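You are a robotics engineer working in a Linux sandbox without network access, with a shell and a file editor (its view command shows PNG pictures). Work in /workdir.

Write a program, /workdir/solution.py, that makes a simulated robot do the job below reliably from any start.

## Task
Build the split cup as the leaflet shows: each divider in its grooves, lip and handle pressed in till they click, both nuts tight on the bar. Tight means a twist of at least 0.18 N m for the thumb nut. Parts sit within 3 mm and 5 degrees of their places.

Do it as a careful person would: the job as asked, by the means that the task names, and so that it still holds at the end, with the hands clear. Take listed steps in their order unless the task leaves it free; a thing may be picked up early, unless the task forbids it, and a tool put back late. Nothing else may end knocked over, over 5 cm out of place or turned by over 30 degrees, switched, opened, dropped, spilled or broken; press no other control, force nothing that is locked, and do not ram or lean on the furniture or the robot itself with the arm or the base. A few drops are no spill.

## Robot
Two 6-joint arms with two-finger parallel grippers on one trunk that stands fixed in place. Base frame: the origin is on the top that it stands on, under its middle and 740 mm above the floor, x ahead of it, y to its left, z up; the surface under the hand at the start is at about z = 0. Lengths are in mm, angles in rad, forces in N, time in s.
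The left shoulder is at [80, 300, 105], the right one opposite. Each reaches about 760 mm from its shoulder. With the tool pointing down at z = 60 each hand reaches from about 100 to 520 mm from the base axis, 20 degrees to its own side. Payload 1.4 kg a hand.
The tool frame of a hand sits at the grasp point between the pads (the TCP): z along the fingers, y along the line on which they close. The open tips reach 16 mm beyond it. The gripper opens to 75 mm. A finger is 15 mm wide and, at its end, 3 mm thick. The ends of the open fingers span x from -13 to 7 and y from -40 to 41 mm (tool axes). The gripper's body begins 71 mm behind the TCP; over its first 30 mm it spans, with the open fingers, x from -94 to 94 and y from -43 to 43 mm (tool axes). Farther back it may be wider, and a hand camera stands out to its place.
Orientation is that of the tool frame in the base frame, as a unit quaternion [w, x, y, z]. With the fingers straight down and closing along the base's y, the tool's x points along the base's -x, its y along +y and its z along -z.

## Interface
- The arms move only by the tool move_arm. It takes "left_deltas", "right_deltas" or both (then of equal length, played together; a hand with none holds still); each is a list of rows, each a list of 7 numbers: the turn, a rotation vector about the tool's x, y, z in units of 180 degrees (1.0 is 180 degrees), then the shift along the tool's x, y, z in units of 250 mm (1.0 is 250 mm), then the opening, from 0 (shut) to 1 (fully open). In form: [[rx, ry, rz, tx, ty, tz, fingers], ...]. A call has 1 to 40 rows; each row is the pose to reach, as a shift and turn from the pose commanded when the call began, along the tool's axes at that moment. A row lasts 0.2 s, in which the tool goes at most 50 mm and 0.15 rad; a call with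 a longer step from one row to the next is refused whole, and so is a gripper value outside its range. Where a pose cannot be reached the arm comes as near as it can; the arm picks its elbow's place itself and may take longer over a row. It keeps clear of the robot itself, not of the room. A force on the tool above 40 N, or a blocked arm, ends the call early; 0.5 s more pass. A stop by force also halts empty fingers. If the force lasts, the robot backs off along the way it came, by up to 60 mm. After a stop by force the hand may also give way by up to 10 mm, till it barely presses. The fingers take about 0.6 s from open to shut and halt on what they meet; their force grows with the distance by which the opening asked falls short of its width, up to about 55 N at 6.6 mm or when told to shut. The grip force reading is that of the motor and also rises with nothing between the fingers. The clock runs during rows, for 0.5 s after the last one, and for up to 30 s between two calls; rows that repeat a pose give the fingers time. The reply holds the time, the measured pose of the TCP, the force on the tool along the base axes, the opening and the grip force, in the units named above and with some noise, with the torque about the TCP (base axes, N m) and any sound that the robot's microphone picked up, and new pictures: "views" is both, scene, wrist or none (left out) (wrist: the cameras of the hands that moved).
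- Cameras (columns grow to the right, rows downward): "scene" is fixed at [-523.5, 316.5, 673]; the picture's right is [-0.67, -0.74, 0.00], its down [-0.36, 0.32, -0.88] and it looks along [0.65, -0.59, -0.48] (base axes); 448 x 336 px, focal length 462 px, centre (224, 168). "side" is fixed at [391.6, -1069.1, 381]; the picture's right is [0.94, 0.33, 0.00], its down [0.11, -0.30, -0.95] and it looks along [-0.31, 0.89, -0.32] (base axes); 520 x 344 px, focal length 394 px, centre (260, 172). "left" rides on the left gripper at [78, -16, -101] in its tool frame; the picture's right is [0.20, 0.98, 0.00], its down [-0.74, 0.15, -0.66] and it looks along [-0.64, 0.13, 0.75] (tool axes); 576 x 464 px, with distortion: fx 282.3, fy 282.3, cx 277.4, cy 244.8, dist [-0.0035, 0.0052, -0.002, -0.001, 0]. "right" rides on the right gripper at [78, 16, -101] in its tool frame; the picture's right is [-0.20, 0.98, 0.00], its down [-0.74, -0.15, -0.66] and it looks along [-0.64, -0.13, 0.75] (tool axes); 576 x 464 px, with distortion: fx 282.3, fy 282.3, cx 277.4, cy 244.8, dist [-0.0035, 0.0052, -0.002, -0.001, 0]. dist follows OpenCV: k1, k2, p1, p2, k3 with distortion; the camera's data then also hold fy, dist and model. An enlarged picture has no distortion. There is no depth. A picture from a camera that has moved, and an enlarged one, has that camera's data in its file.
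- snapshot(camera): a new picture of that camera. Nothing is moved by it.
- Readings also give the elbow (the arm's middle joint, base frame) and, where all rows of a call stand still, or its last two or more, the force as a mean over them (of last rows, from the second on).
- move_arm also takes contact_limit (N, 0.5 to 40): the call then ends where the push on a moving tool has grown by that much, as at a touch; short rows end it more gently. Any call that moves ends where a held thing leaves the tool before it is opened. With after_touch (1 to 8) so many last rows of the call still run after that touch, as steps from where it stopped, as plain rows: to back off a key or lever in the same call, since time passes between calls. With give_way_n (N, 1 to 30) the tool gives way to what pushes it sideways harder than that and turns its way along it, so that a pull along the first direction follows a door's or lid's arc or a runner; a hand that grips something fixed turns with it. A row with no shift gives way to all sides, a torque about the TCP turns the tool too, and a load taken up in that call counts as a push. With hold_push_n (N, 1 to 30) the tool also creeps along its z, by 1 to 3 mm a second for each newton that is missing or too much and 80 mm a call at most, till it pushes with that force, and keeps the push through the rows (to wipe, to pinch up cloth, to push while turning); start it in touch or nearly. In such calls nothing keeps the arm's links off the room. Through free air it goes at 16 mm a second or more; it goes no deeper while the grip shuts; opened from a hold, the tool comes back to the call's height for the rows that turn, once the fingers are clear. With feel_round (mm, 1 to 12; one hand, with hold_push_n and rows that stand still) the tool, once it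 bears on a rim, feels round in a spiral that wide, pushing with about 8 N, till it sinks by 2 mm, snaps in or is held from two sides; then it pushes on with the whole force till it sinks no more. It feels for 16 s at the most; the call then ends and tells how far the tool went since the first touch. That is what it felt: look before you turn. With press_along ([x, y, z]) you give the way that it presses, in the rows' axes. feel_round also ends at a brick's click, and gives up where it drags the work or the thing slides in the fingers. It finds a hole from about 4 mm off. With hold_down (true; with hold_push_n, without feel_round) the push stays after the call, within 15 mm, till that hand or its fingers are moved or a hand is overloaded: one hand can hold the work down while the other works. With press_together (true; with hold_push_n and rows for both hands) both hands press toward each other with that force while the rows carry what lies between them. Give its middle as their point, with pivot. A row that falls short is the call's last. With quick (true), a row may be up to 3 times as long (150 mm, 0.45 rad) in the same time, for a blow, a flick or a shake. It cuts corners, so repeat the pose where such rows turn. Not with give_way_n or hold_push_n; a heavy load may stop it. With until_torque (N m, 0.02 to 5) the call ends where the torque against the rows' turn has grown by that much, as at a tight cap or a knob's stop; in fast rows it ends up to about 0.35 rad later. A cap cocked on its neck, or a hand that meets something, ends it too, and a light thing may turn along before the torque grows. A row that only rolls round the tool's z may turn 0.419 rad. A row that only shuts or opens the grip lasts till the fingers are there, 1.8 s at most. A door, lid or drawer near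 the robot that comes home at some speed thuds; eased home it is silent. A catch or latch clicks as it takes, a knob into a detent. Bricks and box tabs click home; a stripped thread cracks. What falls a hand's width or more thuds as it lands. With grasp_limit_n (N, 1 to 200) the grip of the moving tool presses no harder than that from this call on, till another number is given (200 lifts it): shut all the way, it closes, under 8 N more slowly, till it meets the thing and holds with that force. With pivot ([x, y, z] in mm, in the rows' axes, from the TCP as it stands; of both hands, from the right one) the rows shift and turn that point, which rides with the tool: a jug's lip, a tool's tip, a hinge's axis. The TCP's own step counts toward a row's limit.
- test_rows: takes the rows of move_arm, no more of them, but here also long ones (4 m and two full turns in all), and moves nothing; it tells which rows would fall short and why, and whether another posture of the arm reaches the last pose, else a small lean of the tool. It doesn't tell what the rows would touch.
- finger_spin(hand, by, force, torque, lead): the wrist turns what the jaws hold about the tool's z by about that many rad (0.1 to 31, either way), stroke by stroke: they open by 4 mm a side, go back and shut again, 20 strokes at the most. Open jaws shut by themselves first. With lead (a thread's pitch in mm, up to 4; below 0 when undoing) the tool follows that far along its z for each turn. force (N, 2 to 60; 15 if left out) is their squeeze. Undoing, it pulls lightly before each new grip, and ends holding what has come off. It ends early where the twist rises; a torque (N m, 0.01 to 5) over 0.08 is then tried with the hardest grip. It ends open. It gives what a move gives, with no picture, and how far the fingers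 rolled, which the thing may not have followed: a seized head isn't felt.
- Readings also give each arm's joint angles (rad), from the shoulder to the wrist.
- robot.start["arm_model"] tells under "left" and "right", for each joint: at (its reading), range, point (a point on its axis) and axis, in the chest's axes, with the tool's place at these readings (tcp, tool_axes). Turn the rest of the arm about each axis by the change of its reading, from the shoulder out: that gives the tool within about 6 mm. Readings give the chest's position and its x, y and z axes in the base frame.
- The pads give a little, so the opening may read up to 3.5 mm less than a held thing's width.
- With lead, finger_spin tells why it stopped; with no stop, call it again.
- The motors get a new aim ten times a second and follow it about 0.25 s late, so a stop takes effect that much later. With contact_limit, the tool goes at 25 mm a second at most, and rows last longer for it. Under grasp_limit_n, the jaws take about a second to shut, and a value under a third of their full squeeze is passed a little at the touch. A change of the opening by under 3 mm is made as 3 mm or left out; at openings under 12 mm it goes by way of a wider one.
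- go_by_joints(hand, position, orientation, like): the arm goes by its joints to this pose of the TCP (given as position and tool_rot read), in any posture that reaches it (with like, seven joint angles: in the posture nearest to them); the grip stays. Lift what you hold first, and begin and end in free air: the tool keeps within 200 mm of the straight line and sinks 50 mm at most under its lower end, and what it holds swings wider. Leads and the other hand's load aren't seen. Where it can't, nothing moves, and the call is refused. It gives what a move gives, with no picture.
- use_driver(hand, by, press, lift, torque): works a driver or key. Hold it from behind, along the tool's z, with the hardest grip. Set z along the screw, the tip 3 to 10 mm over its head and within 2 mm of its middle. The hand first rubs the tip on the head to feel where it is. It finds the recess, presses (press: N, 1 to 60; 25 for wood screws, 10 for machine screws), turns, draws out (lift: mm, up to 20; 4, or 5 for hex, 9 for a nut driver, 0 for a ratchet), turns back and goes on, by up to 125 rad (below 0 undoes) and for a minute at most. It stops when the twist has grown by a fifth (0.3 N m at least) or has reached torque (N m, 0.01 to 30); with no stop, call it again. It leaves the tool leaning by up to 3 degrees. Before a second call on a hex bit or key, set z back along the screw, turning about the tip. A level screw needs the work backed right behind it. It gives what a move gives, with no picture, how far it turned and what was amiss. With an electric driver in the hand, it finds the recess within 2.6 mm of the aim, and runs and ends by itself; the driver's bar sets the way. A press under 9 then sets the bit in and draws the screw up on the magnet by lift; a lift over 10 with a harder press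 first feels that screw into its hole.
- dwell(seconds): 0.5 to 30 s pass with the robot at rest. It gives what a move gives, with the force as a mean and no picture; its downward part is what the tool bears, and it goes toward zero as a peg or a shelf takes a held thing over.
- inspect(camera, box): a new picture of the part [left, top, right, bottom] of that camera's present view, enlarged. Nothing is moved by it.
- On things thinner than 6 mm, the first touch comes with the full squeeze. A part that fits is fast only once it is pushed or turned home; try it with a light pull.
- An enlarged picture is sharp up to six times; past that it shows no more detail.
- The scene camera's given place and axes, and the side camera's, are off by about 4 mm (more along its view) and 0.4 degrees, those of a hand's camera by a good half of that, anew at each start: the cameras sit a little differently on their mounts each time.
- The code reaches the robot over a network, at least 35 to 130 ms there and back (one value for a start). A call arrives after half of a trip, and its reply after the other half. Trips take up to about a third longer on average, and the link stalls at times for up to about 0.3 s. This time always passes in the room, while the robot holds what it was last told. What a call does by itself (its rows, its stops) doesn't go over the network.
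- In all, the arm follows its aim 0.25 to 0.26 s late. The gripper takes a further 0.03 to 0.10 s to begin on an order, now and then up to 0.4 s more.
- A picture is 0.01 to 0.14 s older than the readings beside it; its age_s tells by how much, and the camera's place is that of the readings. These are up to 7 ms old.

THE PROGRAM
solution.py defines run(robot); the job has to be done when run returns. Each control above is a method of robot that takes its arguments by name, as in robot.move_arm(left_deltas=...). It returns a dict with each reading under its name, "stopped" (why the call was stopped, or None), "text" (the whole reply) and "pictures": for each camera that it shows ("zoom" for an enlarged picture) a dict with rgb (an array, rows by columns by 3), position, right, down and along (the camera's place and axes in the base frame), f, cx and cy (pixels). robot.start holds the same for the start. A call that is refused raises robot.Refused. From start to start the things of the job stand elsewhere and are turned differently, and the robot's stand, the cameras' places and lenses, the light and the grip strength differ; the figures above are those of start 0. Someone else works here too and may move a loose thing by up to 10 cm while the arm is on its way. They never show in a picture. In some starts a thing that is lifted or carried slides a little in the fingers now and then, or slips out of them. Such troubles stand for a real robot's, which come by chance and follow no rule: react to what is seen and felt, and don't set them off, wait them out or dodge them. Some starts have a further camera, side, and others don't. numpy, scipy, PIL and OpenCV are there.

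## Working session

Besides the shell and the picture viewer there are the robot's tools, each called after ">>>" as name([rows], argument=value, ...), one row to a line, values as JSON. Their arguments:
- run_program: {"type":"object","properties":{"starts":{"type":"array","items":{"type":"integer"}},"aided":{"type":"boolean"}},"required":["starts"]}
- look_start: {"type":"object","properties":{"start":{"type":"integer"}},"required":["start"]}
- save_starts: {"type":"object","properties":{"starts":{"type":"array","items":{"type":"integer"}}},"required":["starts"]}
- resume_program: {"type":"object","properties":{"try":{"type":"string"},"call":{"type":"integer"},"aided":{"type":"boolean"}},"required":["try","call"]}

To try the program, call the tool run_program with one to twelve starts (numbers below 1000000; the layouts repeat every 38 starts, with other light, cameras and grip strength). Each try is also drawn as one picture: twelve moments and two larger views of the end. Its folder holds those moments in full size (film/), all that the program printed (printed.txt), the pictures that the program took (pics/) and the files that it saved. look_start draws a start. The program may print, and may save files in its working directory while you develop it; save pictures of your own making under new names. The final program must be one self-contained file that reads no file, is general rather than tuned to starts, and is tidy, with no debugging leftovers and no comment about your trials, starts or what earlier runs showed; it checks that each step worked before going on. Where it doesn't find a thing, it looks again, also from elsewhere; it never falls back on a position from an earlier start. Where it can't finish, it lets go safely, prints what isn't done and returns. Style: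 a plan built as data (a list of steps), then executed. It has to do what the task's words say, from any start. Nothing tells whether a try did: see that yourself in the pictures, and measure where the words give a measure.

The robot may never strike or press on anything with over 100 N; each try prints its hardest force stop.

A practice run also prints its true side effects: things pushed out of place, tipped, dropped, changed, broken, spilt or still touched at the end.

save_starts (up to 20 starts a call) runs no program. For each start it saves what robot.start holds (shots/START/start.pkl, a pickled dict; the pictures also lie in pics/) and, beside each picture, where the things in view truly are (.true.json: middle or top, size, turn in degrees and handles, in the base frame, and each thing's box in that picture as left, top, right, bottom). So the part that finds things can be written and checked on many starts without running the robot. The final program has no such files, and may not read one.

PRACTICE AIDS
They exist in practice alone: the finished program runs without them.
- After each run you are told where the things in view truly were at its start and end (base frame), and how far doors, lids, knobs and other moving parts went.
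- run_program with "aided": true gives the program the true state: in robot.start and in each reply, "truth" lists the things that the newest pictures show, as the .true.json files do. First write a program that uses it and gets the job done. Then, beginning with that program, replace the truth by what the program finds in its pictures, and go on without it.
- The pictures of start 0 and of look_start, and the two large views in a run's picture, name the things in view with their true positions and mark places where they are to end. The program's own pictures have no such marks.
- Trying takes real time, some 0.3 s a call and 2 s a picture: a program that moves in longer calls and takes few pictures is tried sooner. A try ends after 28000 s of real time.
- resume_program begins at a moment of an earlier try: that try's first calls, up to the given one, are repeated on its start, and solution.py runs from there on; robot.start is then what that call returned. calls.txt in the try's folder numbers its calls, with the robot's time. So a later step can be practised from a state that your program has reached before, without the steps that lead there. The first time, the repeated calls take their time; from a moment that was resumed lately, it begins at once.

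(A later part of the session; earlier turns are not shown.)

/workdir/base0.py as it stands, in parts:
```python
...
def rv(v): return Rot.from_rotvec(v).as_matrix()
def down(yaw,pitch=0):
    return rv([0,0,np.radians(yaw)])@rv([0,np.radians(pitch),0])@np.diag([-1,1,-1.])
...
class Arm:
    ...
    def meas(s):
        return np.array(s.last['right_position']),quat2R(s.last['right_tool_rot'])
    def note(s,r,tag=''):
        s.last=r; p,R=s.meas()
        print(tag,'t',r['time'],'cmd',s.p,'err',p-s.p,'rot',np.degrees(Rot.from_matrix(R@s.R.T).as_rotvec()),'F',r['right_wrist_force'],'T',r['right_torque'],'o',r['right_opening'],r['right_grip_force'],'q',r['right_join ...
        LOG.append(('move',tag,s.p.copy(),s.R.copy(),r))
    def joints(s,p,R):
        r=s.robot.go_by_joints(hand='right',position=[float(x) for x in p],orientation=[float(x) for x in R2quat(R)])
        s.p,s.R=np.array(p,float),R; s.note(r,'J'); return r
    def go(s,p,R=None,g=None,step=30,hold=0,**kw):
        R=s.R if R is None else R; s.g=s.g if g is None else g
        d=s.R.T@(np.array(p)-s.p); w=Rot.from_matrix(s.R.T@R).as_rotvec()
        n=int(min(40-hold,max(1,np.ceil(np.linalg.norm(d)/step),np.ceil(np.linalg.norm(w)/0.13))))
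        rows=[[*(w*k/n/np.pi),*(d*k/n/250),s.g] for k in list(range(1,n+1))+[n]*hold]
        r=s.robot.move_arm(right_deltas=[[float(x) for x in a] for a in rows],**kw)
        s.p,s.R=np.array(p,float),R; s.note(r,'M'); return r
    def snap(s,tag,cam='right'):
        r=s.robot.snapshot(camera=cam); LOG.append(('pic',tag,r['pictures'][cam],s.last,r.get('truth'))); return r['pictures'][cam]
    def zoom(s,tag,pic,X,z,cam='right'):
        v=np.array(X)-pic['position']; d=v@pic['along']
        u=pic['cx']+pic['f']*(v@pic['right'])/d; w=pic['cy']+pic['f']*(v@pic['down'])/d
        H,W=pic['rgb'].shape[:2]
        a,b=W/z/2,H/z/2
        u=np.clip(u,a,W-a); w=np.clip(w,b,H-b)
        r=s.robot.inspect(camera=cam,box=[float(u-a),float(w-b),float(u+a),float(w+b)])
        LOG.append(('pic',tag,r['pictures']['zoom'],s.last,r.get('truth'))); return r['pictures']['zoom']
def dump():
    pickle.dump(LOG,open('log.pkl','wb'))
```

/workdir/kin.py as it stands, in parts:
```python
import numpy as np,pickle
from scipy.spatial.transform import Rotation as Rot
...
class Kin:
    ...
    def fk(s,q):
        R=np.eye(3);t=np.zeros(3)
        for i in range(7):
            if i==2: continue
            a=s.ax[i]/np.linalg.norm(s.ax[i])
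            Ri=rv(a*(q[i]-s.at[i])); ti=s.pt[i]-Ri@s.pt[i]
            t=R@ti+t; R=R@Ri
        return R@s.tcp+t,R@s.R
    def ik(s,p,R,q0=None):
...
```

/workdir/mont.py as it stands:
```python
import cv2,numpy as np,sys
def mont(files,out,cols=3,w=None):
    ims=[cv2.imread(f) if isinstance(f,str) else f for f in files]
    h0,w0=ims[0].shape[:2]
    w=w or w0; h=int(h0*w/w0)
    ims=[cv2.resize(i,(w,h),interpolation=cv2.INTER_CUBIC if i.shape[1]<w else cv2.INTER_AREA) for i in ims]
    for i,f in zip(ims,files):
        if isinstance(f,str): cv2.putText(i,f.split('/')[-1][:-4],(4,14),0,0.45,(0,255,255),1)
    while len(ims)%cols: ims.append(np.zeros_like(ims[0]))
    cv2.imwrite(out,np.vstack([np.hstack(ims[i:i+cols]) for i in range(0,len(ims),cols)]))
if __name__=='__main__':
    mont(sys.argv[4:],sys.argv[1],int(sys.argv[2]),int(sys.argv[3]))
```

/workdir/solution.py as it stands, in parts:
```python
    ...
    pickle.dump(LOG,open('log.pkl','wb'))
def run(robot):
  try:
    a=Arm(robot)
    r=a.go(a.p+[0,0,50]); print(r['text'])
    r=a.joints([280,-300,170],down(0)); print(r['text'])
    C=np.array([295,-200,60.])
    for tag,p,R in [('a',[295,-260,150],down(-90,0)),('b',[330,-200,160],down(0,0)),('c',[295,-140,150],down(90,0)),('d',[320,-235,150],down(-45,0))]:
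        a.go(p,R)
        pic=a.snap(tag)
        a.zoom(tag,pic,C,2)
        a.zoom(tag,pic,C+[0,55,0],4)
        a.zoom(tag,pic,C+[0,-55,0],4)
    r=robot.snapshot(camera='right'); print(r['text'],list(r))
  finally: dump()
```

View /workdir/pics/a.png

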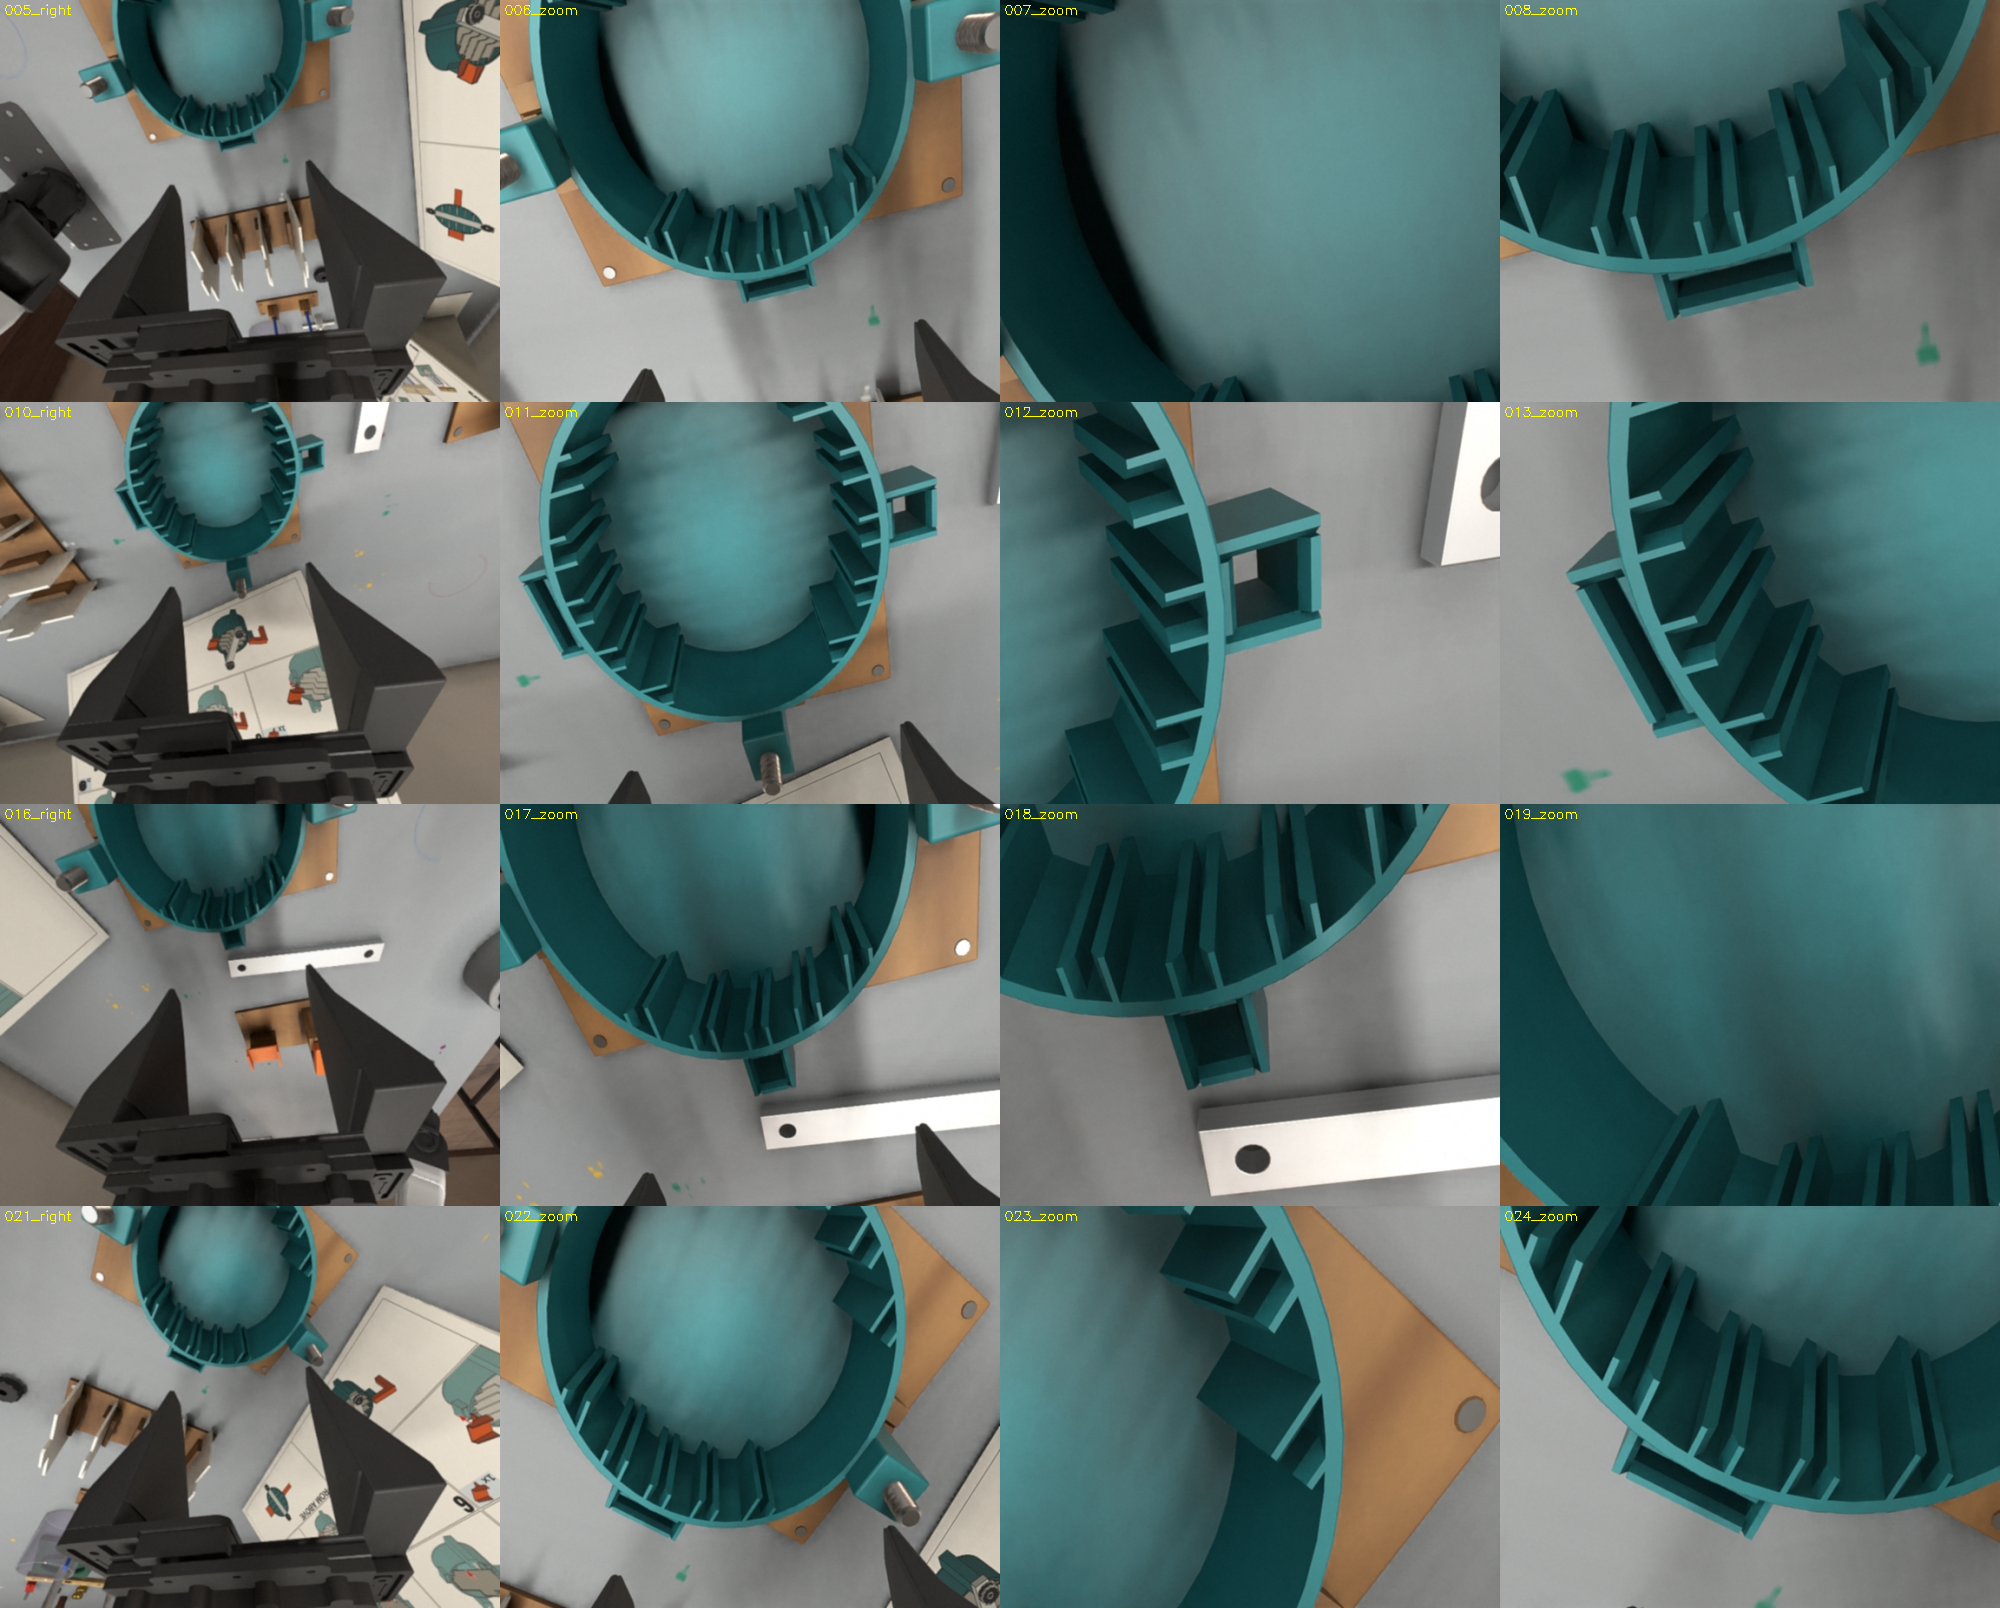

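```bash
cd /workdir; cat > plan_views.py <<'E'
from kin import *
k=Kin(pickle.load(open('shots/3/start.pkl','rb')))
CP=np.array([78,16,-101.]); CR=np.array([[-0.20,0.98,0],[-0.74,-0.15,-0.66],[-0.64,-0.13,0.75]]).T
aim=CR@np.array([0,-0.42,1]); aim/=np.linalg.norm(aim)
pts=np.array([[0,40,16],[0,-40,16],[40,94,-71],[-40,94,-71],[40,-94,-71],[-40,-94,-71],[100,16,-90]])
idx=[0,1,3,4,5,6]
def view(T,az,el,d,zmin):
    v=np.array([np.cos(np.radians(az))*np.cos(np.radians(el)),np.sin(np.radians(az))*np.cos(np.radians(el)),-np.sin(np.radians(el))])
    c=T-v*d
    def f(x):
        q=np.zeros(7);q[idx]=x
        p,R=k.fk(q)
        return np.r_[p+R@CP-c,300*(R@aim-v),np.minimum(0,(p+pts@R.T)[:,2]-zmin),1.0*(R[:,2]-[0,0,-1])]
    best=None
    for j6 in [-1.5,0,1.5]:
        q0=np.array([np.arctan2(c[1]+300,c[0]-60),.2,1.6,1.3,1.57,j6])
        r=least_squares(f,q0,bounds=(k.rng[idx,0]+.06,k.rng[idx,1]-.06))
        if best is None or r.cost<best.cost: best=r
    q=np.zeros(7);q[idx]=best.x
    return q,np.sqrt(2*best.cost)
if __name__=='__main__':
  np.set_printoptions(precision=2,suppress=True)
  out=[]
  for name,T,d in [('cup',[295,-200,55],225),('stand',[266,48,40],220),('bar',[235,-59,6],260),('rack',[295,-425,45],240),('nut',[147,-431,8],230)]:
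    for az,el in [(-135,55),(-90,45),(-90,70),(-45,50),(0,85),(0,60),(0,35),(45,50),(90,70),(90,45),(135,55),(180,70)]:
        q,e=view(np.array(T),az,el,d,135)
        p,R=k.fk(q)
        c=p+R@CP
        ok=e<12 and max(c[0],p[0])<430 and min(c[0],p[0])>110 and min(c[1],p[1])>-600
        print(name,az,el,q,round(e,1),p,ok)
        if ok: out.append((name,T,list(map(float,q))))
  pickle.dump(out,open('views.pkl','wb')); print(len(out))
E
python3 plan_views.py
```

```text
cup -135 55 [0.22 0.13 0.   1.67 1.48 1.6  2.  ] 73.0 [ 337.84 -201.42  128.91] False
cup -90 45 [0.57 0.06 0.   1.7  1.48 1.96 2.  ] 50.4 [ 312.1  -170.48  137.71] False
cup -90 70 [ 0.24 -0.14  0.    1.78  1.48  1.61  1.72] 0.1 [ 289.74 -205.66  168.01] True
cup -45 50 [ 0.62 -0.09  0.    1.75  1.42  1.95  1.19] 0.4 [ 271.51 -176.69  163.33] True
cup 0 85 [-0.05  0.08  0.    1.67  1.48  1.3   0.78] 0.3 [ 307.26 -238.75  160.73] True
cup 0 60 [ 0.44 -0.11  0.    1.74  1.32  1.66  0.23] 0.2 [ 281.22 -200.12  167.43] True
cup 0 35 [ 0.75 -0.62  0.    2.21  1.03  1.98  0.48] 0.6 [ 234.97 -202.25  151.03] True
cup 45 50 [ 0.34 -0.35  0.    1.96  1.18  1.41 -0.62] 0.4 [ 271.69 -223.49  163.33] True
cup 90 70 [ 0.57 -0.01  0.    1.66  1.48  1.54 -1.21] 0.0 [ 295.12 -194.04  168.11] True
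cup 90 45 [ 0.09 -0.17  0.    1.84  1.43  1.1  -1.67] 0.5 [ 295.12 -242.41  160.03] True
cup 135 55 [-0.33 -0.01  0.    1.98  1.48  1.01  2.  ] 37.1 [ 313.75 -257.17  140.08] False
cup 180 70 [-0.05 -0.06  0.    1.84  1.48  1.31  2.  ] 19.2 [ 311.48 -231.82  150.82] False
stand -135 55 [0.74 0.56 0.   1.25 1.48 1.24 2.  ] 117.6 [292.41  38.48 110.76] False
stand -90 45 [0.94 0.57 0.   1.14 1.48 1.77 2.  ] 148.9 [302.89  43.56 107.87] False
stand -90 70 [0.88 0.44 0.   1.23 1.48 1.52 2.  ] 30.0 [278.85  37.67 141.13] False
stand -45 50 [1.16 0.43 0.   1.23 1.48 1.97 2.  ] 27.1 [243.58  56.47 141.34] False
stand 0 85 [0.74 0.52 0.   1.13 1.48 1.32 1.2 ] 8.9 [291.96  19.91 148.18] True
stand 0 60 [1.04 0.5  0.   1.08 1.43 1.74 0.9 ] 2.1 [254.74  44.32 149.83] True
stand 0 35 [1.33 0.23 0.   1.54 1.15 2.2  1.17] 11.5 [210.29  42.09 143.26] False
stand 45 50 [1.06 0.2  0.   1.51 1.04 1.64 0.15] 4.3 [248.45  23.38 148.13] True
stand 90 70 [ 1.2   0.55  0.    1.03  1.48  1.65 -0.92] 5.8 [250.1   53.04 151.5 ] True
stand 90 45 [ 0.9   0.18  0.    1.55  1.04  1.25 -0.7 ] 6.2 [271.4    9.25 146.81] True
stand 135 55 [ 0.97  0.45  0.    1.15  1.48  1.28 -1.59] 4.4 [279.64  32.85 149.87] True
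stand 180 70 [0.61 0.4  0.   1.39 1.46 1.11 2.  ] 19.2 [300.54   2.84 146.89] False
bar -135 55 [0.62 0.35 0.   1.51 1.48 1.34 2.  ] 91.4 [289.36 -42.65 115.49] False
bar -90 45 [0.91 0.37 0.   1.42 1.48 1.78 2.  ] 115.9 [273.79 -16.73 110.79] False
bar -90 70 [0.8  0.11 0.   1.61 1.48 1.56 2.  ] 4.5 [243.53 -52.17 150.44] True
bar -45 50 [1.2  0.11 0.   1.62 1.48 1.96 2.  ] 14.5 [193.11 -26.5  143.36] False
bar 0 85 [0.59 0.26 0.   1.49 1.48 1.34 0.85] 4.1 [262.12 -79.6  151.02] True
bar 0 60 [1.   0.01 0.   1.7  1.3  1.73 0.87] 1.6 [203.7  -62.71 150.03] False
bar 0 35 [ 1.49 -0.18  0.    1.96  1.25  2.23  1.36] 19.9 [146.86 -64.49 139.93] False
bar 45 50 [ 0.97 -0.3   0.    2.    1.06  1.61  0.07] 6.9 [ 199.29 -101.56  147.11] True
bar 90 70 [ 1.02  0.18  0.    1.52  1.42  1.55 -0.75] 0.0 [235.12 -65.02 152.  ] True
bar 90 45 [ 0.64 -0.25  0.    1.97  1.15  1.17 -0.97] 10.6 [ 240.15 -125.76  145.07] True
bar 135 55 [ 0.77  0.12  0.    1.59  1.47  1.27 -1.7 ] 3.9 [268.86 -86.66 148.77] True
bar 180 70 [ 1.09  0.14  0.    1.59  1.48  1.58 -2.  ] 12.5 [241.69 -44.14 147.42] False
rack -135 55 [-0.35 -0.03  0.    1.73  1.48  1.86  2.  ] 17.5 [ 314.27 -400.92  153.79] False
rack -90 45 [-0.14 -0.11  0.    1.78  1.4   2.03  1.21] 0.5 [ 294.88 -371.99  160.64] True
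rack -90 70 [-0.61  0.06  0.    1.57  1.48  1.59  0.82] 0.0 [ 292.07 -425.73  172.18] True
rack -45 50 [-0.36 -0.32  0.    1.94  1.18  1.73  0.2 ] 0.4 [ 264.7  -394.87  164.82] True
rack 0 85 [-0.01  0.03  0.    1.71  1.48  1.84 -1.23] 0.3 [ 306.89 -386.78  165.75] True
rack 0 60 [-0.48 -0.12  0.    1.74  1.34  1.47 -0.68] 0.2 [ 273.72 -425.12  170.42] True
rack 0 35 [-0.92 -0.54  0.    2.17  1.11  1.05 -0.94] 0.6 [ 222.59 -429.3   149.51] False
rack 45 50 [-0.73 -0.09  0.    1.74  1.47  1.19 -1.71] 0.4 [ 264.87 -455.3   164.82] True
rack 90 70 [-1.12 -0.14  0.    1.93  1.48  1.16  2.  ] 1.4 [ 251.62 -459.55  159.68] True
rack 90 45 [-1.18  0.19  0.    1.85  1.48  0.96  2.  ] 75.9 [ 280.06 -494.82  126.89] False
rack 135 55 [-0.88  0.21  0.    1.67  1.48  1.3   2.  ] 81.1 [ 313.85 -477.08  123.92] False
rack 180 70 [-0.7  -0.03  0.    1.73  1.48  1.52  2.  ] 18.0 [ 299.   -438.87  156.6 ] False
nut -135 55 [-0.77 -0.46  0.    2.09  1.48  1.88  1.45] 22.0 [ 162.92 -413.98  140.41] False
nut -90 45 [-0.5  -0.78  0.    2.25  1.38  1.99  0.89] 25.4 [ 142.54 -386.33  139.24] False
nut -90 70 [-1.07 -0.3   0.    2.    1.4   1.59  0.31] 20.0 [ 146.15 -436.71  143.01] False
nut -45 50 [-1.14 -0.77  0.    2.24  1.3   1.41 -0.45] 23.2 [ 119.41 -409.16  140.69] False
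nut 0 85 [-0.34 -0.26  0.    2.05  1.48  1.76 -0.97] 24.7 [ 180.02 -413.5   139.37] False
nut 0 60 [-1.04 -0.48  0.    2.1   1.43  1.37 -1.17] 20.4 [ 132.14 -433.88  142.57] False
nut 0 35 [-1.71 -0.46  0.    2.2   1.48  0.92 -1.83] 47.4 [ 104.78 -456.13  127.21] False
nut 45 50 [-1.17 -0.27  0.    2.03  1.48  1.23 -2.  ] 49.9 [ 153.1  -472.95  126.84] False
nut 90 70 [-0.62 -0.37  0.    2.1   1.48  1.6  -2.  ] 37.1 [ 180.18 -439.81  131.92] False
nut 90 45 [-1.64 -0.    0.    2.03  1.48  1.29  2.  ] 108.6 [ 130.45 -507.8    99.16] False
nut 135 55 [-1.29 -0.13  0.    1.99  1.48  1.58  2.  ] 71.8 [ 154.6  -489.72  113.83] False
nut 180 70 [-1.27 -0.45  0.    2.11  1.48  1.61  1.64] 23.4 [ 143.87 -440.22  138.85] False
27
```

```bash
cd /workdir; python3 - <<'E'
import re,pickle
k=open('kin.py').read().split("def down")[0].replace("import numpy as np,pickle","")
b=open('base0.py').read()
b=b.replace("LOG=[]",k+"\nLOG=[]").replace("s.g=1.0\n","s.g=1.0; s.k=Kin(robot.start)\n",1)
b=b.replace("    def snap(",'''    def goq(s,q):
        q=np.array(q); q0,e=s.k.ik(s.p,s.R,np.clip(s.last['right_joint angles'],s.k.rng[:,0]+1e-3,s.k.rng[:,1]-1e-3))
        n=max(2,int(np.ceil(np.abs(q-q0).sum()/0.13)))
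        path=[s.k.fk(q0+(q-q0)*i/n) for i in range(1,n+1)]
        for j in range(0,n,20):
            rows=[[*(Rot.from_matrix(s.R.T@R).as_rotvec()/np.pi),*(s.R.T@(p-s.p)/250),s.g] for p,R in path[j:j+20]]
            r=s.robot.move_arm(right_deltas=[[float(x) for x in a] for a in rows])
            s.p,s.R=path[j:j+20][-1]; s.R=Rot.from_matrix(s.R).as_matrix()
        s.note(r,'Q'); return r
    def snap(''')
open('base0.py','w').write(b)
v=pickle.load(open('views.pkl','rb'))
open('solution.py','w').write(b+f"\nV={[(n,T,[round(x,3) for x in q]) for n,T,q in v if n!='bar']}\n"+'''
def run(robot):
  try:
    a=Arm(robot)
    a.go(a.p+[0,0,45])
    a.joints([230,-340,165],down(0))
    for name,T,q in V:
        a.goq(q)
        pic=a.snap(name)
        T=np.array(T,float)
        if name=='cup':
            a.zoom(name,pic,T+[0,50,10],3.5)
            a.zoom(name,pic,T+[0,-50,10],3.5)
            a.zoom(name,pic,T+[70,0,40],5)
        if name=='stand':
            a.zoom(name,pic,[301,48,45],5)
            a.zoom(name,pic,[231,50,50],4)
        if name=='rack':
            a.zoom(name,pic,T+[-45,0,10],2.5)
            a.zoom(name,pic,T+[45,0,10],2.5)
    a.go([150,-435,160],down(-90))
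    for z,yaw in [(120,-90),(70,-90),(40,-90)]:
        a.go([140,-435,z],down(yaw))
        pic=a.snap('nut'); a.zoom('nut',pic,[147,-431,10],4)
    a.go([140,-435,150])
    a.go([210,-320,150],down(0))
    for g in [1,.5,.2,0]:
        a.go(a.p,g=g,hold=3)
        pic=a.snap('fing'); p,R=a.meas(); a.zoom('fing',pic,p,2.5 if g>.6 else 4)
    a.go([235,-70,150],down(0))
    for z,yaw in [(120,0),(120,90)]:
        a.go([235,-59,z],down(yaw))
        pic=a.snap('bar'); a.zoom('bar',pic,[165,-50,10],4); a.zoom('bar',pic,[305,-67,10],4)
  finally: dump()
''')
E
```

```text
(no output)
```

>>> run_program(starts=[3], aided=true)

```text
start 3: the program ran to its end; ended at 124 s after 133 calls; force stops 1, the hardest at 41 N; side effects: none; picture: runs/006_start3/film.png
truly, at the start (base frame, mm): narrow divider middle [254.0, -425.0, 47.0], turned -90.0 degrees; medium divider middle [374.0, -425.0, 47.0], turned -90.0 degrees; wide divider middle [336.0, -425.0, 47.0], turned -90.0 degrees; medium divider middle [216.0, -425.0, 47.0], turned -90.0 degrees; narrow divider middle [294.0, -425.0, 47.0], turned -90.0 degrees; clamp bar middle [235.0, -59.0, 6.0], turned -97.0 degrees; thumb nut middle [147.0, -431.0, 8.0], turned -104.0 degrees; thumb nut middle [375.0, -551.0, 8.0], turned -73.0 degrees; cup handle middle [231.0, 50.0, 42.0], turned -90.0 degrees; pouring lip middle [301.0, 48.0, 39.0], turned -90.0 degrees; scraper middle [278.0, -630.0, 61.0], turned -90.0 degrees; scraper middle [338.0, -630.0, 61.0], turned -90.0 degrees; beaker middle [253.0, -730.0, 45.0], turned -90.0 degrees; flat stick middle [235.0, 505.0, 109.0], turned 180.0 degrees; paddle middle [363.0, -730.0, 83.0], turned -90.0 degrees; drip glass middle [218.0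, 505.0, 50.0], turned -90.0 degrees
truly, at the end (base frame, mm): narrow divider middle [253.0, -420.0, 47.0], turned -90.0 degrees; medium divider middle [374.0, -425.0, 47.0], turned -90.0 degrees; wide divider middle [336.0, -425.0, 47.0], turned -90.0 degrees; medium divider middle [217.0, -424.0, 47.0], turned -90.0 degrees; narrow divider middle [294.0, -425.0, 47.0], turned -90.0 degrees; clamp bar middle [235.0, -59.0, 6.0], turned -97.0 degrees; thumb nut middle [147.0, -431.0, 8.0], turned -104.0 degrees; thumb nut middle [375.0, -551.0, 8.0], turned -73.0 degrees; cup handle middle [231.0, 50.0, 42.0], turned -90.0 degrees; pouring lip middle [301.0, 48.0, 39.0], turned -90.0 degrees; scraper middle [338.0, -630.0, 61.0], turned -90.0 degrees; scraper middle [278.0, -630.0, 61.0], turned -90.0 degrees; leaflet middle [574.0, -314.0, 133.0], turned -76.0 degrees; flat stick middle [235.0, 505.0, 109.0], turned 180.0 degrees; drip glass middle [218.0, 505.0, 50.0], turned -90.0 degrees; split cup middle [295.0, -196.0, 59.0], turned -90.0 degrees
.536] None
M t 106.2 cmd [ 140. -435.  120.] err [86.9  0.5  1.3] rot [ 20.02  -0.77 -64.79] F [0.5, -5.9, 3.7] T [0.09, 0.11, 0.1] o 75.1 0.0 q [-1.11, -0.155, 0.0, 2.072, 1.388, 1.281, 1.578] None
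M t 107.2 cmd [ 140. -435.   70.] err [97.  13.   9.9] rot [ 19.95  -1.72 -64.91] F [-0.8, -6.3, 7.1] T [0.31, 0.06, 0.16] o 75.1 0.1 q [-1.045, -0.166, 0.0, 2.248, 1.189, 1.265, 1.649] None
M t 108.3 cmd [ 140. -435.   40.] err [93.3 17.9 39. ] rot [ 20.21  -0.77 -65.37] F [-0.4, 2.2, -0.5] T [0.12, -0.04, 0.01] o 75.1 0.1 q [-1.047, -0.178, 0.0, 2.262, 1.203, 1.267, 1.655] stopped in row 1 (right hand): the force on the tool passed its limit at 41 N (the readings are from after the stop); the commanded pose is now the measured one
M t 109.8 cmd [ 140. -435.  150.] err [79.4 -7.6  8.4] rot [ 19.7   -2.49 -65.64] F [-0.2, 2.6, -1.3] T [-0.01, -0.06, -0.04] o 75.1 0.0 q [-1.164, -0.166, 0.0, 1.932, 1.525, 1.279, 1.539] None
M t 112.7 cmd [ 210. -320.  150.] err [ 124.  -140.1   27.3] rot [ 20.23  -0.74 -76.1 ] F [-6.6, 5.8, -5.9] T [0.01, -0.15, -0.11] o 75.1 0.1 q [-0.77, 0.314, 0.0, 1.319, 1.529, 1.244, 0.569] None
M t 114.0 cmd [ 210. -320.  150.] err [ 124.7 -140.4   28.3] rot [ 20.23  -0.99 -76.1 ] F [-1.6, 1.3, -1.9] T [-0.01, -0.02, -0.03] o 75.1 0.0 q [-0.768, 0.314, 0.0, 1.316, 1.527, 1.244, 0.569] None
M t 115.7 cmd [ 210. -320.  150.] err [ 124.9 -140.3   28.2] rot [ 20.23  -0.99 -76.1 ] F [-1.3, 1.5, 0.0] T [-0.01, -0.03, -0.03] o 38.1 0.0 q [-0.768, 0.314, 0.0, 1.316, 1.527, 1.244, 0.569] None
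M t 117.3 cmd [ 210. -320.  150.] err [ 124.8 -140.4   28.2] rot [ 20.11  -0.99 -76.11] F [-0.5, -0.4, 0.2] T [0.0, -0.02, -0.01] o 15.1 0.0 q [-0.768, 0.314, 0.0, 1.316, 1.527, 1.244, 0.569] None
M t 119.0 cmd [ 210. -320.  150.] err [ 124.8 -140.2   28.2] rot [ 20.22  -1.12 -75.93] F [-0.9, -0.5, 0.7] T [0.01, 0.01, -0.02] o 0.0 43.2 q [-0.768, 0.314, 0.0, 1.316, 1.527, 1.244, 0.567] None
M t 119.8 cmd [235. -70. 150.] err [ 107.7 -388.9   29.6] rot [ 20.1   -1.12 -75.69] F [-7.0, 6.2, -5.6] T [-0.14, -0.11, 0.07] o 0.0 42.6 q [-0.749, 0.333, 0.0, 1.285, 1.532, 1.244, 0.583] None
M t 120.8 cmd [235. -59. 120.] err [ 124.8 -390.2   35.3] rot [ 20.1   -1.12 -75.69] F [-1.8, 0.0, 1.1] T [0.08, 0.06, 0.09] o 0.0 43.1 q [-0.698, 0.34, 0.0, 1.374, 1.419, 1.244, 0.637] None
M t 124.1 cmd [235. -59. 120.] err [ 126.6 -390.3   32.9] rot [ 20.46  -0.79 -76.32] F [4.1, -3.3, 2.1] T [0.03, 0.08, -0.09] o 0.0 43.0 q [-0.534, 0.323, 0.0, 1.326, 1.429, 1.246, -0.749] None
```

```bash
cd /workdir; cut -c1-420 runs/006_start3/printed.txt | head -28
```

```text
M t 1.0 cmd [ 160.3 -541.8  169.7] err [ 0.2  0.7 -0.1] rot [-0.23 -0.11 -0.11] F [-2.4, 4.2, -4.8] T [-0.13, -0.04, -0.03] o 75.1 0.1 q [-1.028, 0.031, 0.0, 1.614, 1.478, 1.576, -1.025] None
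J t 2.2 cmd [ 230. -340.  165.] err [ 4.5 -0.4 -0.2] rot [ 0.   -1.15  0.  ] F [2.2, -1.1, 0.8] T [-0.04, -0.02, 0.03] o 75.1 0.1 q [-0.185, -0.194, 0.0, 1.84, 1.478, 1.567, -0.187] None
Q t 6.8 cmd [ 289.72 -205.62  168.04] err [-1.82 -0.58 -0.84] rot [ 0.36  0.45 -0.03] F [-0.6, -1.0, -1.2] T [0.02, 0.04, 0.06] o 75.1 0.1 q [0.237, -0.14, 0.0, 1.782, 1.478, 1.606, 1.717] None
Q t 9.9 cmd [ 271.46 -176.68  163.52] err [-1.76 -1.42 -1.12] rot [-0.01  0.59 -0.55] F [0.5, 1.1, 1.7] T [0.05, 0.12, -0.06] o 75.1 0.1 q [0.616, -0.096, 0.0, 1.752, 1.429, 1.941, 1.197] None
Q t 13.8 cmd [ 307.21 -238.77  160.58] err [-0.41  0.37 -0.38] rot [-0.44 -0.15 -0.35] F [-4.5, 2.8, -3.4] T [-0.05, -0.07, -0.06] o 75.1 0.0 q [-0.051, 0.079, 0.0, 1.674, 1.471, 1.306, 0.794] None
Q t 17.6 cmd [ 281.28 -200.    167.58] err [-0.38  0.4  -0.18] rot [ 0.35  0.66 -0.39] F [2.5, 0.9, 1.2] T [0.03, 0.05, -0.03] o 75.1 0.1 q [0.436, -0.101, 0.0, 1.737, 1.326, 1.649, 0.237] None
Q t 21.8 cmd [ 234.99 -202.22  151.09] err [-0.19 -0.38  0.01] rot [-0.3   0.38 -0.1 ] F [-0.3, 4.6, 4.2] T [-0.13, 0.06, -0.1] o 75.1 0.1 q [0.747, -0.611, 0.0, 2.206, 1.04, 1.979, 0.48] None
Q t 27.6 cmd [ 271.73 -223.44  163.29] err [ 0.47  0.24 -1.49] rot [-0.09 -0.19 -0.29] F [-6.0, 2.0, -6.3] T [-0.01, -0.09, -0.1] o 75.1 0.0 q [0.342, -0.353, 0.0, 1.967, 1.176, 1.414, -0.613] None
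Q t 31.3 cmd [ 295.26 -194.11  168.1 ] err [-0.46  0.61 -0.1 ] rot [ 0.49 -0.15 -0.61] F [-1.9, -2.6, -1.4] T [0.09, -0.04, -0.01] o 75.1 0.0 q [0.564, -0.014, 0.0, 1.662, 1.468, 1.538, -1.197] None
Q t 34.9 cmd [ 295.2  -242.42  159.98] err [-0.2  -0.38 -1.08] rot [-0.34  0.31 -0.02] F [1.0, 0.1, 3.3] T [-0.05, 0.13, -0.04] o 75.1 0.0 q [0.094, -0.171, 0.0, 1.84, 1.431, 1.11, -1.667] None
Q t 44.2 cmd [292.06  19.73 148.12] err [ 0.24 -0.63  0.88] rot [0.21 0.15 0.12] F [-3.5, -3.3, -2.4] T [0.09, -0.05, 0.02] o 75.1 0.2 q [0.733, 0.518, 0.0, 1.134, 1.478, 1.316, 1.194] None
Q t 46.7 cmd [254.82  44.22 150.  ] err [-0.42 -0.62 -1.1 ] rot [-0.08  0.19 -0.37] F [-1.4, -1.0, -1.4] T [0.1, 0.05, -0.03] o 75.1 0.0 q [1.04, 0.496, 0.0, 1.087, 1.435, 1.738, 0.908] None
Q t 50.6 cmd [248.58  23.22 148.01] err [ 1.12 -0.32 -1.41] rot [-0.42  0.08 -0.49] F [2.9, 9.0, 4.4] T [-0.16, 0.07, -0.16] o 75.1 0.1 q [1.052, 0.213, 0.0, 1.508, 1.045, 1.642, 0.161] None
Q t 55.3 cmd [250.12  52.95 151.29] err [ 0.48 -1.55  1.11] rot [ 0.31 -0.18 -0.17] F [-0.9, -6.0, -3.8] T [0.13, 0.02, -0.06] o 75.1 0.0 q [1.196, 0.536, 0.0, 1.042, 1.466, 1.655, -0.92] None
Q t 59.8 cmd [271.55   9.26 146.81] err [-0.75 -0.36 -1.71] rot [-0.55  0.07  0.43] F [4.0, 6.8, 4.0] T [-0.12, 0.01, -0.06] o 75.1 0.0 q [0.908, 0.187, 0.0, 1.552, 1.047, 1.257, -0.709] None
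Q t 63.9 cmd [279.73  32.8  149.89] err [ 0.27 -0.9   0.21] rot [ 0.13  0.16 -0.38] F [-2.7, -4.6, -3.0] T [0.09, -0.01, -0.05] o 75.1 0.1 q [0.97, 0.449, 0.0, 1.152, 1.475, 1.276, -1.592] None
Q t 75.0 cmd [ 294.75 -372.04  160.73] err [ 0.05  1.44 -0.23] rot [0.35 0.33 0.52] F [2.1, 0.2, 1.5] T [0.03, 0.06, 0.03] o 75.1 0.0 q [-0.141, -0.108, 0.0, 1.782, 1.398, 2.028, 1.201] None
Q t 78.7 cmd [ 291.99 -425.77  172.03] err [ 0.41  0.27 -1.23] rot [-0.44 -0.21 -0.34] F [-1.7, 1.6, -1.3] T [-0.1, -0.01, -0.06] o 75.1 0.0 q [-0.606, 0.052, 0.0, 1.583, 1.464, 1.592, 0.831] None
Q t 82.6 cmd [ 264.73 -394.89  164.74] err [-0.03 -0.11  1.26] rot [ 0.39  0.25 -0.44] F [1.7, -2.0, 2.4] T [0.1, 0.0, -0.02] o 75.1 0.0 q [-0.363, -0.318, 0.0, 1.929, 1.187, 1.723, 0.204] None
Q t 88.4 cmd [ 306.8  -386.72  165.78] err [-1.   -0.88 -0.78] rot [ 0.1  -0.19 -0.61] F [-7.2, 0.7, -5.5] T [-0.07, -0.22, -0.09] o 75.1 0.1 q [-0.014, 0.023, 0.0, 1.719, 1.471, 1.84, -1.227] None
Q t 91.9 cmd [ 273.68 -425.08  170.24] err [-0.38 -0.22 -0.64] rot [-0.03  0.43  0.15] F [-1.8, 0.0, -1.4] T [-0.05, -0.05, 0.11] o 75.1 0.1 q [-0.482, -0.112, 0.0, 1.738, 1.339, 1.478, -0.679] None
Q t 95.5 cmd [ 264.99 -455.22  164.99] err [ 0.31 -1.08  0.01] rot [-0.66 -0.07 -0.19] F [1.2, -0.5, 1.8] T [-0.06, 0.03, -0.06] o 75.1 0.1 q [-0.73, -0.098, 0.0, 1.742, 1.464, 1.197, -1.709] None
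Q t 103.7 cmd [ 251.69 -459.51  159.78] err [ 0.71  0.61 -0.38] rot [-0.21 -0.    0.38] F [0.6, -5.5, 3.3] T [0.05, 0.15, 0.1] o 75.1 0.0 q [-1.115, -0.14, 0.0, 1.934, 1.471, 1.161, 1.998] None
M t 105.2 cmd [ 150. -435.  160.] err [ 75.8 -17.5  -2.4] rot [ 20.11  -1.2  -64.9 ] F [0.0, 0.8, -1.7] T [-0.01, -0.03, -0.05] o 75.1 0.1 q [-1.152, -0.101, 0.0, 1.883, 1.531, 1.283, 1.536] None
M t 106.2 cmd [ 140. -435.  120.] err [86.9  0.5  1.3] rot [ 20.02  -0.77 -64.79] F [0.5, -5.9, 3.7] T [0.09, 0.11, 0.1] o 75.1 0.0 q [-1.11, -0.155, 0.0, 2.072, 1.388, 1.281, 1.578] None
M t 107.2 cmd [ 140. -435.   70.] err [97.  13.   9.9] rot [ 19.95  -1.72 -64.91] F [-0.8, -6.3, 7.1] T [0.31, 0.06, 0.16] o 75.1 0.1 q [-1.045, -0.166, 0.0, 2.248, 1.189, 1.265, 1.649] None
M t 108.3 cmd [ 140. -435.   40.] err [93.3 17.9 39. ] rot [ 20.21  -0.77 -65.37] F [-0.4, 2.2, -0.5] T [0.12, -0.04, 0.01] o 75.1 0.1 q [-1.047, -0.178, 0.0, 2.262, 1.203, 1.267, 1.655] stopped in row 1 (right hand): the force on the tool passed its limit at 41 N (the readings are from after the stop); the commanded pose is now the measured one
M t 109.8 cmd [ 140. -435.  150.] err [79.4 -7.6  8.4] rot [ 19.7   -2.49 -65.64] F [-0.2, 2.6, -1.3] T [-0.01, -0.06, -0.04] o 75.1 0.0 q [-1.164, -0.166, 0.0, 1.932, 1.525, 1.279, 1.539] None
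```

```bash
cd /workdir; python3 - <<'E'
import pickle
L=pickle.load(open('runs/006_start3/log.pkl','rb'))
for e in L:
    if e[0]=='move' and e[4]['time'] in (105.2,108.3,119.8):
        print({k:v for k,v in e[4].items() if k not in ('truth',) and not k.startswith('left')})
from mont import mont
import cv2
for n,c in [('cup',4),('stand',3),('rack',3),('fing',4)]:
    ims=[e[2]['rgb'][:,:,::-1].copy() for e in L if e[0]=='pic' and e[1]==n]
    mont(ims[:16 if c==4 else 12],f'pics/{n}.png',c,480 if c==4 else 576)
E
```

```text
{'stopped': None, 'text': "time: 105.2\nleft_position: [398.1, 295.9, 118.3]\nleft_tool_rot: [-0.009, 0.0, 1.0, -0.003]\nleft_wrist_force: [-0.5, -0.4, -1.0]\nleft_torque: [-0.02, -0.02, 0.0]\nleft_opening: 75.1\nleft_grip_force: 0.1\nleft_joint angles: [0.009, 0.449, 0.0, 1.302, 1.407, 1.566, 0.009]\nleft_elbow: [195.0, 299.0, 343.2]\nright_position: [225.8, -452.5, 157.6]\nright_tool_rot: [-0.11, 0.964, 0.209, 0.124]\nright_wrist_force: [0.0, 0.8, -1.7]\nright_torque: [-0.01, -0.03, -0.05]\nright_opening: 75.1\nright_grip_force: 0.1\nright_joint angles: [-1.152, -0.101, 0.0, 1.883, 1.531, 1.283, 1.536]\nright_elbow: [57.1, -293.9, 368.0]\nright hand out of reach, approached as far as the arm can: row 4 (row 4: joint 4 at its end (1 is at the shoulder); short by 5.0 mm and 0.07 rad)\nright joints allow a turn about the tool's z of: [0.175, -3.665]\nchest position: [-0.0, -0.1, 105.0]\nchest axes: [[1.0, 0.0, 0.0], [0.0, 1.0, 0.0], [0.0, 0.0, 1.0]]", 'time': 105.2, 'right_position': [225.8, -452.5, 157.6], 'right_tool_rot': [-0.11, 0.964, 0.209, 0.124], 'right_wrist_force': [0.0, 0.8, -1.7], 'right_torque': [-0.01, -0.03, -0.05], 'right_opening': 75.1, 'right_grip_force': 0.1, 'right_joint angles': [-1.152, -0.101, 0.0, 1.883, 1.531, 1.283, 1.536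], 'right_elbow': [57.1, -293.9, 368.0], 'right hand out of reach, approached as far as the arm can': 'row 4 (row 4: joint 4 at its end (1 is at the shoulder); short by 5.0 mm and 0.07 rad)', "right joints allow a turn about the tool's z of": [0.175, -3.665], 'chest position': [-0.0, -0.1, 105.0], 'chest axes': [[1.0, 0.0, 0.0], [0.0, 1.0, 0.0], [0.0, 0.0, 1.0]], 'pictures': {}}
{'stopped': 'stopped in row 1 (right hand): the force on the tool passed its limit at 41 N (the readings are from after the stop); the commanded pose is now the measured one', 'text': "time: 108.3\nleft_position: [398.1, 295.7, 118.3]\nleft_tool_rot: [-0.009, 0.0, 1.0, -0.003]\nleft_wrist_force: [0.1, -0.9, -0.3]\nleft_torque: [0.03, -0.01, -0.04]\nleft_opening: 75.1\nleft_grip_force: 0.2\nleft_joint angles: [0.009, 0.449, 0.0, 1.302, 1.407, 1.566, 0.009]\nleft_elbow: [195.0, 299.0, 343.2]\nright_position: [233.3, -417.1, 79.0]\nright_tool_rot: [-0.113, 0.965, 0.205, 0.122]\nright_wrist_force: [-0.4, 2.2, -0.5]\nright_torque: [0.12, -0.04, 0.01]\nright_opening: 75.1\nright_grip_force: 0.1\nright_joint angles: [-1.047, -0.178, 0.0, 2.262, 1.203, 1.267, 1.655]\nright_elbow: [47.0, -276.9, 364.9]\nright joints allow a turn about the tool's z of: [0.349, -4.014]\nchest position: [-0.0, -0.1, 105.0]\nchest axes: [[1.0, 0.0001, 0.0], [-0.0001, 1.0, 0.0], [0.0, 0.0, 1.0]]\nstops so far: 1, the hardest at 41 N\nstopped in row 1 (right hand): the force on the tool passed its limit at 41 N (the readings are from after the stop); the commanded pose is now the measured one", 'time': 108.3, 'right_position': [233.3, -417.1, 79.0], 'right_tool_rot': [-0.113, 0.965, 0.205, 0.122], 'right_wrist_force': [-0.4, 2.2, -0.5], 'right_torque': [0.12, -0.04, 0.01], 'right_opening': 75.1, 'right_grip_force': 0.1, 'right_joint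 angles': [-1.047, -0.178, 0.0, 2.262, 1.203, 1.267, 1.655], 'right_elbow': [47.0, -276.9, 364.9], "right joints allow a turn about the tool's z of": [0.349, -4.014], 'chest position': [-0.0, -0.1, 105.0], 'chest axes': [[1.0, 0.0001, 0.0], [-0.0001, 1.0, 0.0], [0.0, 0.0, 1.0]], 'stops so far': '1, the hardest at 41 N', 'stopped in row 1 (right hand)': 'the force on the tool passed its limit at 41 N (the readings are from after the stop); the commanded pose is now the measured one', 'pictures': {}}
{'stopped': None, 'text': "time: 119.8\nleft_position: [398.1, 295.9, 118.3]\nleft_tool_rot: [-0.009, 0.0, 1.0, -0.003]\nleft_wrist_force: [-1.3, 0.3, 1.1]\nleft_torque: [0.0, 0.02, 0.02]\nleft_opening: 75.1\nleft_grip_force: 0.1\nleft_joint angles: [0.009, 0.449, 0.0, 1.302, 1.407, 1.566, 0.009]\nleft_elbow: [195.0, 299.0, 343.2]\nright_position: [342.7, -458.9, 179.6]\nright_tool_rot: [0.009, 0.61, 0.775, 0.162]\nright_wrist_force: [-7.0, 6.2, -5.6]\nright_torque: [-0.14, -0.11, 0.07]\nright_opening: 0.0\nright_grip_force: 42.6\nright_joint angles: [-0.749, 0.333, 0.0, 1.285, 1.532, 1.244, 0.583]\nright_elbow: [138.0, -373.0, 354.0]\nright hand out of reach, approached as far as the arm can: row 1 (row 1: joint 4 at its end (1 is at the shoulder); short by 19.0 mm and 0.0 rad)\nright joints allow a turn about the tool's z of: [1.396, -0.175]\nchest position: [-0.0, -0.1, 105.0]\nchest axes: [[1.0, 0.0, 0.0], [0.0, 1.0, 0.0], [0.0, 0.0, 1.0]]\nstops so far: 1, the hardest at 41 N", 'time': 119.8, 'right_position': [342.7, -458.9, 179.6], 'right_tool_rot': [0.009, 0.61, 0.775, 0.162], 'right_wrist_force': [-7.0, 6.2, -5.6], 'right_torque': [-0.14, -0.11, 0.07], 'right_opening': 0.0, 'right_grip_force': 42.6, 'right_joint angles': [-0.749, 0.333, 0.0, 1.285, 1.532, 1.244, 0.583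], 'right_elbow': [138.0, -373.0, 354.0], 'right hand out of reach, approached as far as the arm can': 'row 1 (row 1: joint 4 at its end (1 is at the shoulder); short by 19.0 mm and 0.0 rad)', "right joints allow a turn about the tool's z of": [1.396, -0.175], 'chest position': [-0.0, -0.1, 105.0], 'chest axes': [[1.0, 0.0, 0.0], [0.0, 1.0, 0.0], [0.0, 0.0, 1.0]], 'stops so far': '1, the hardest at 41 N', 'pictures': {}}
```

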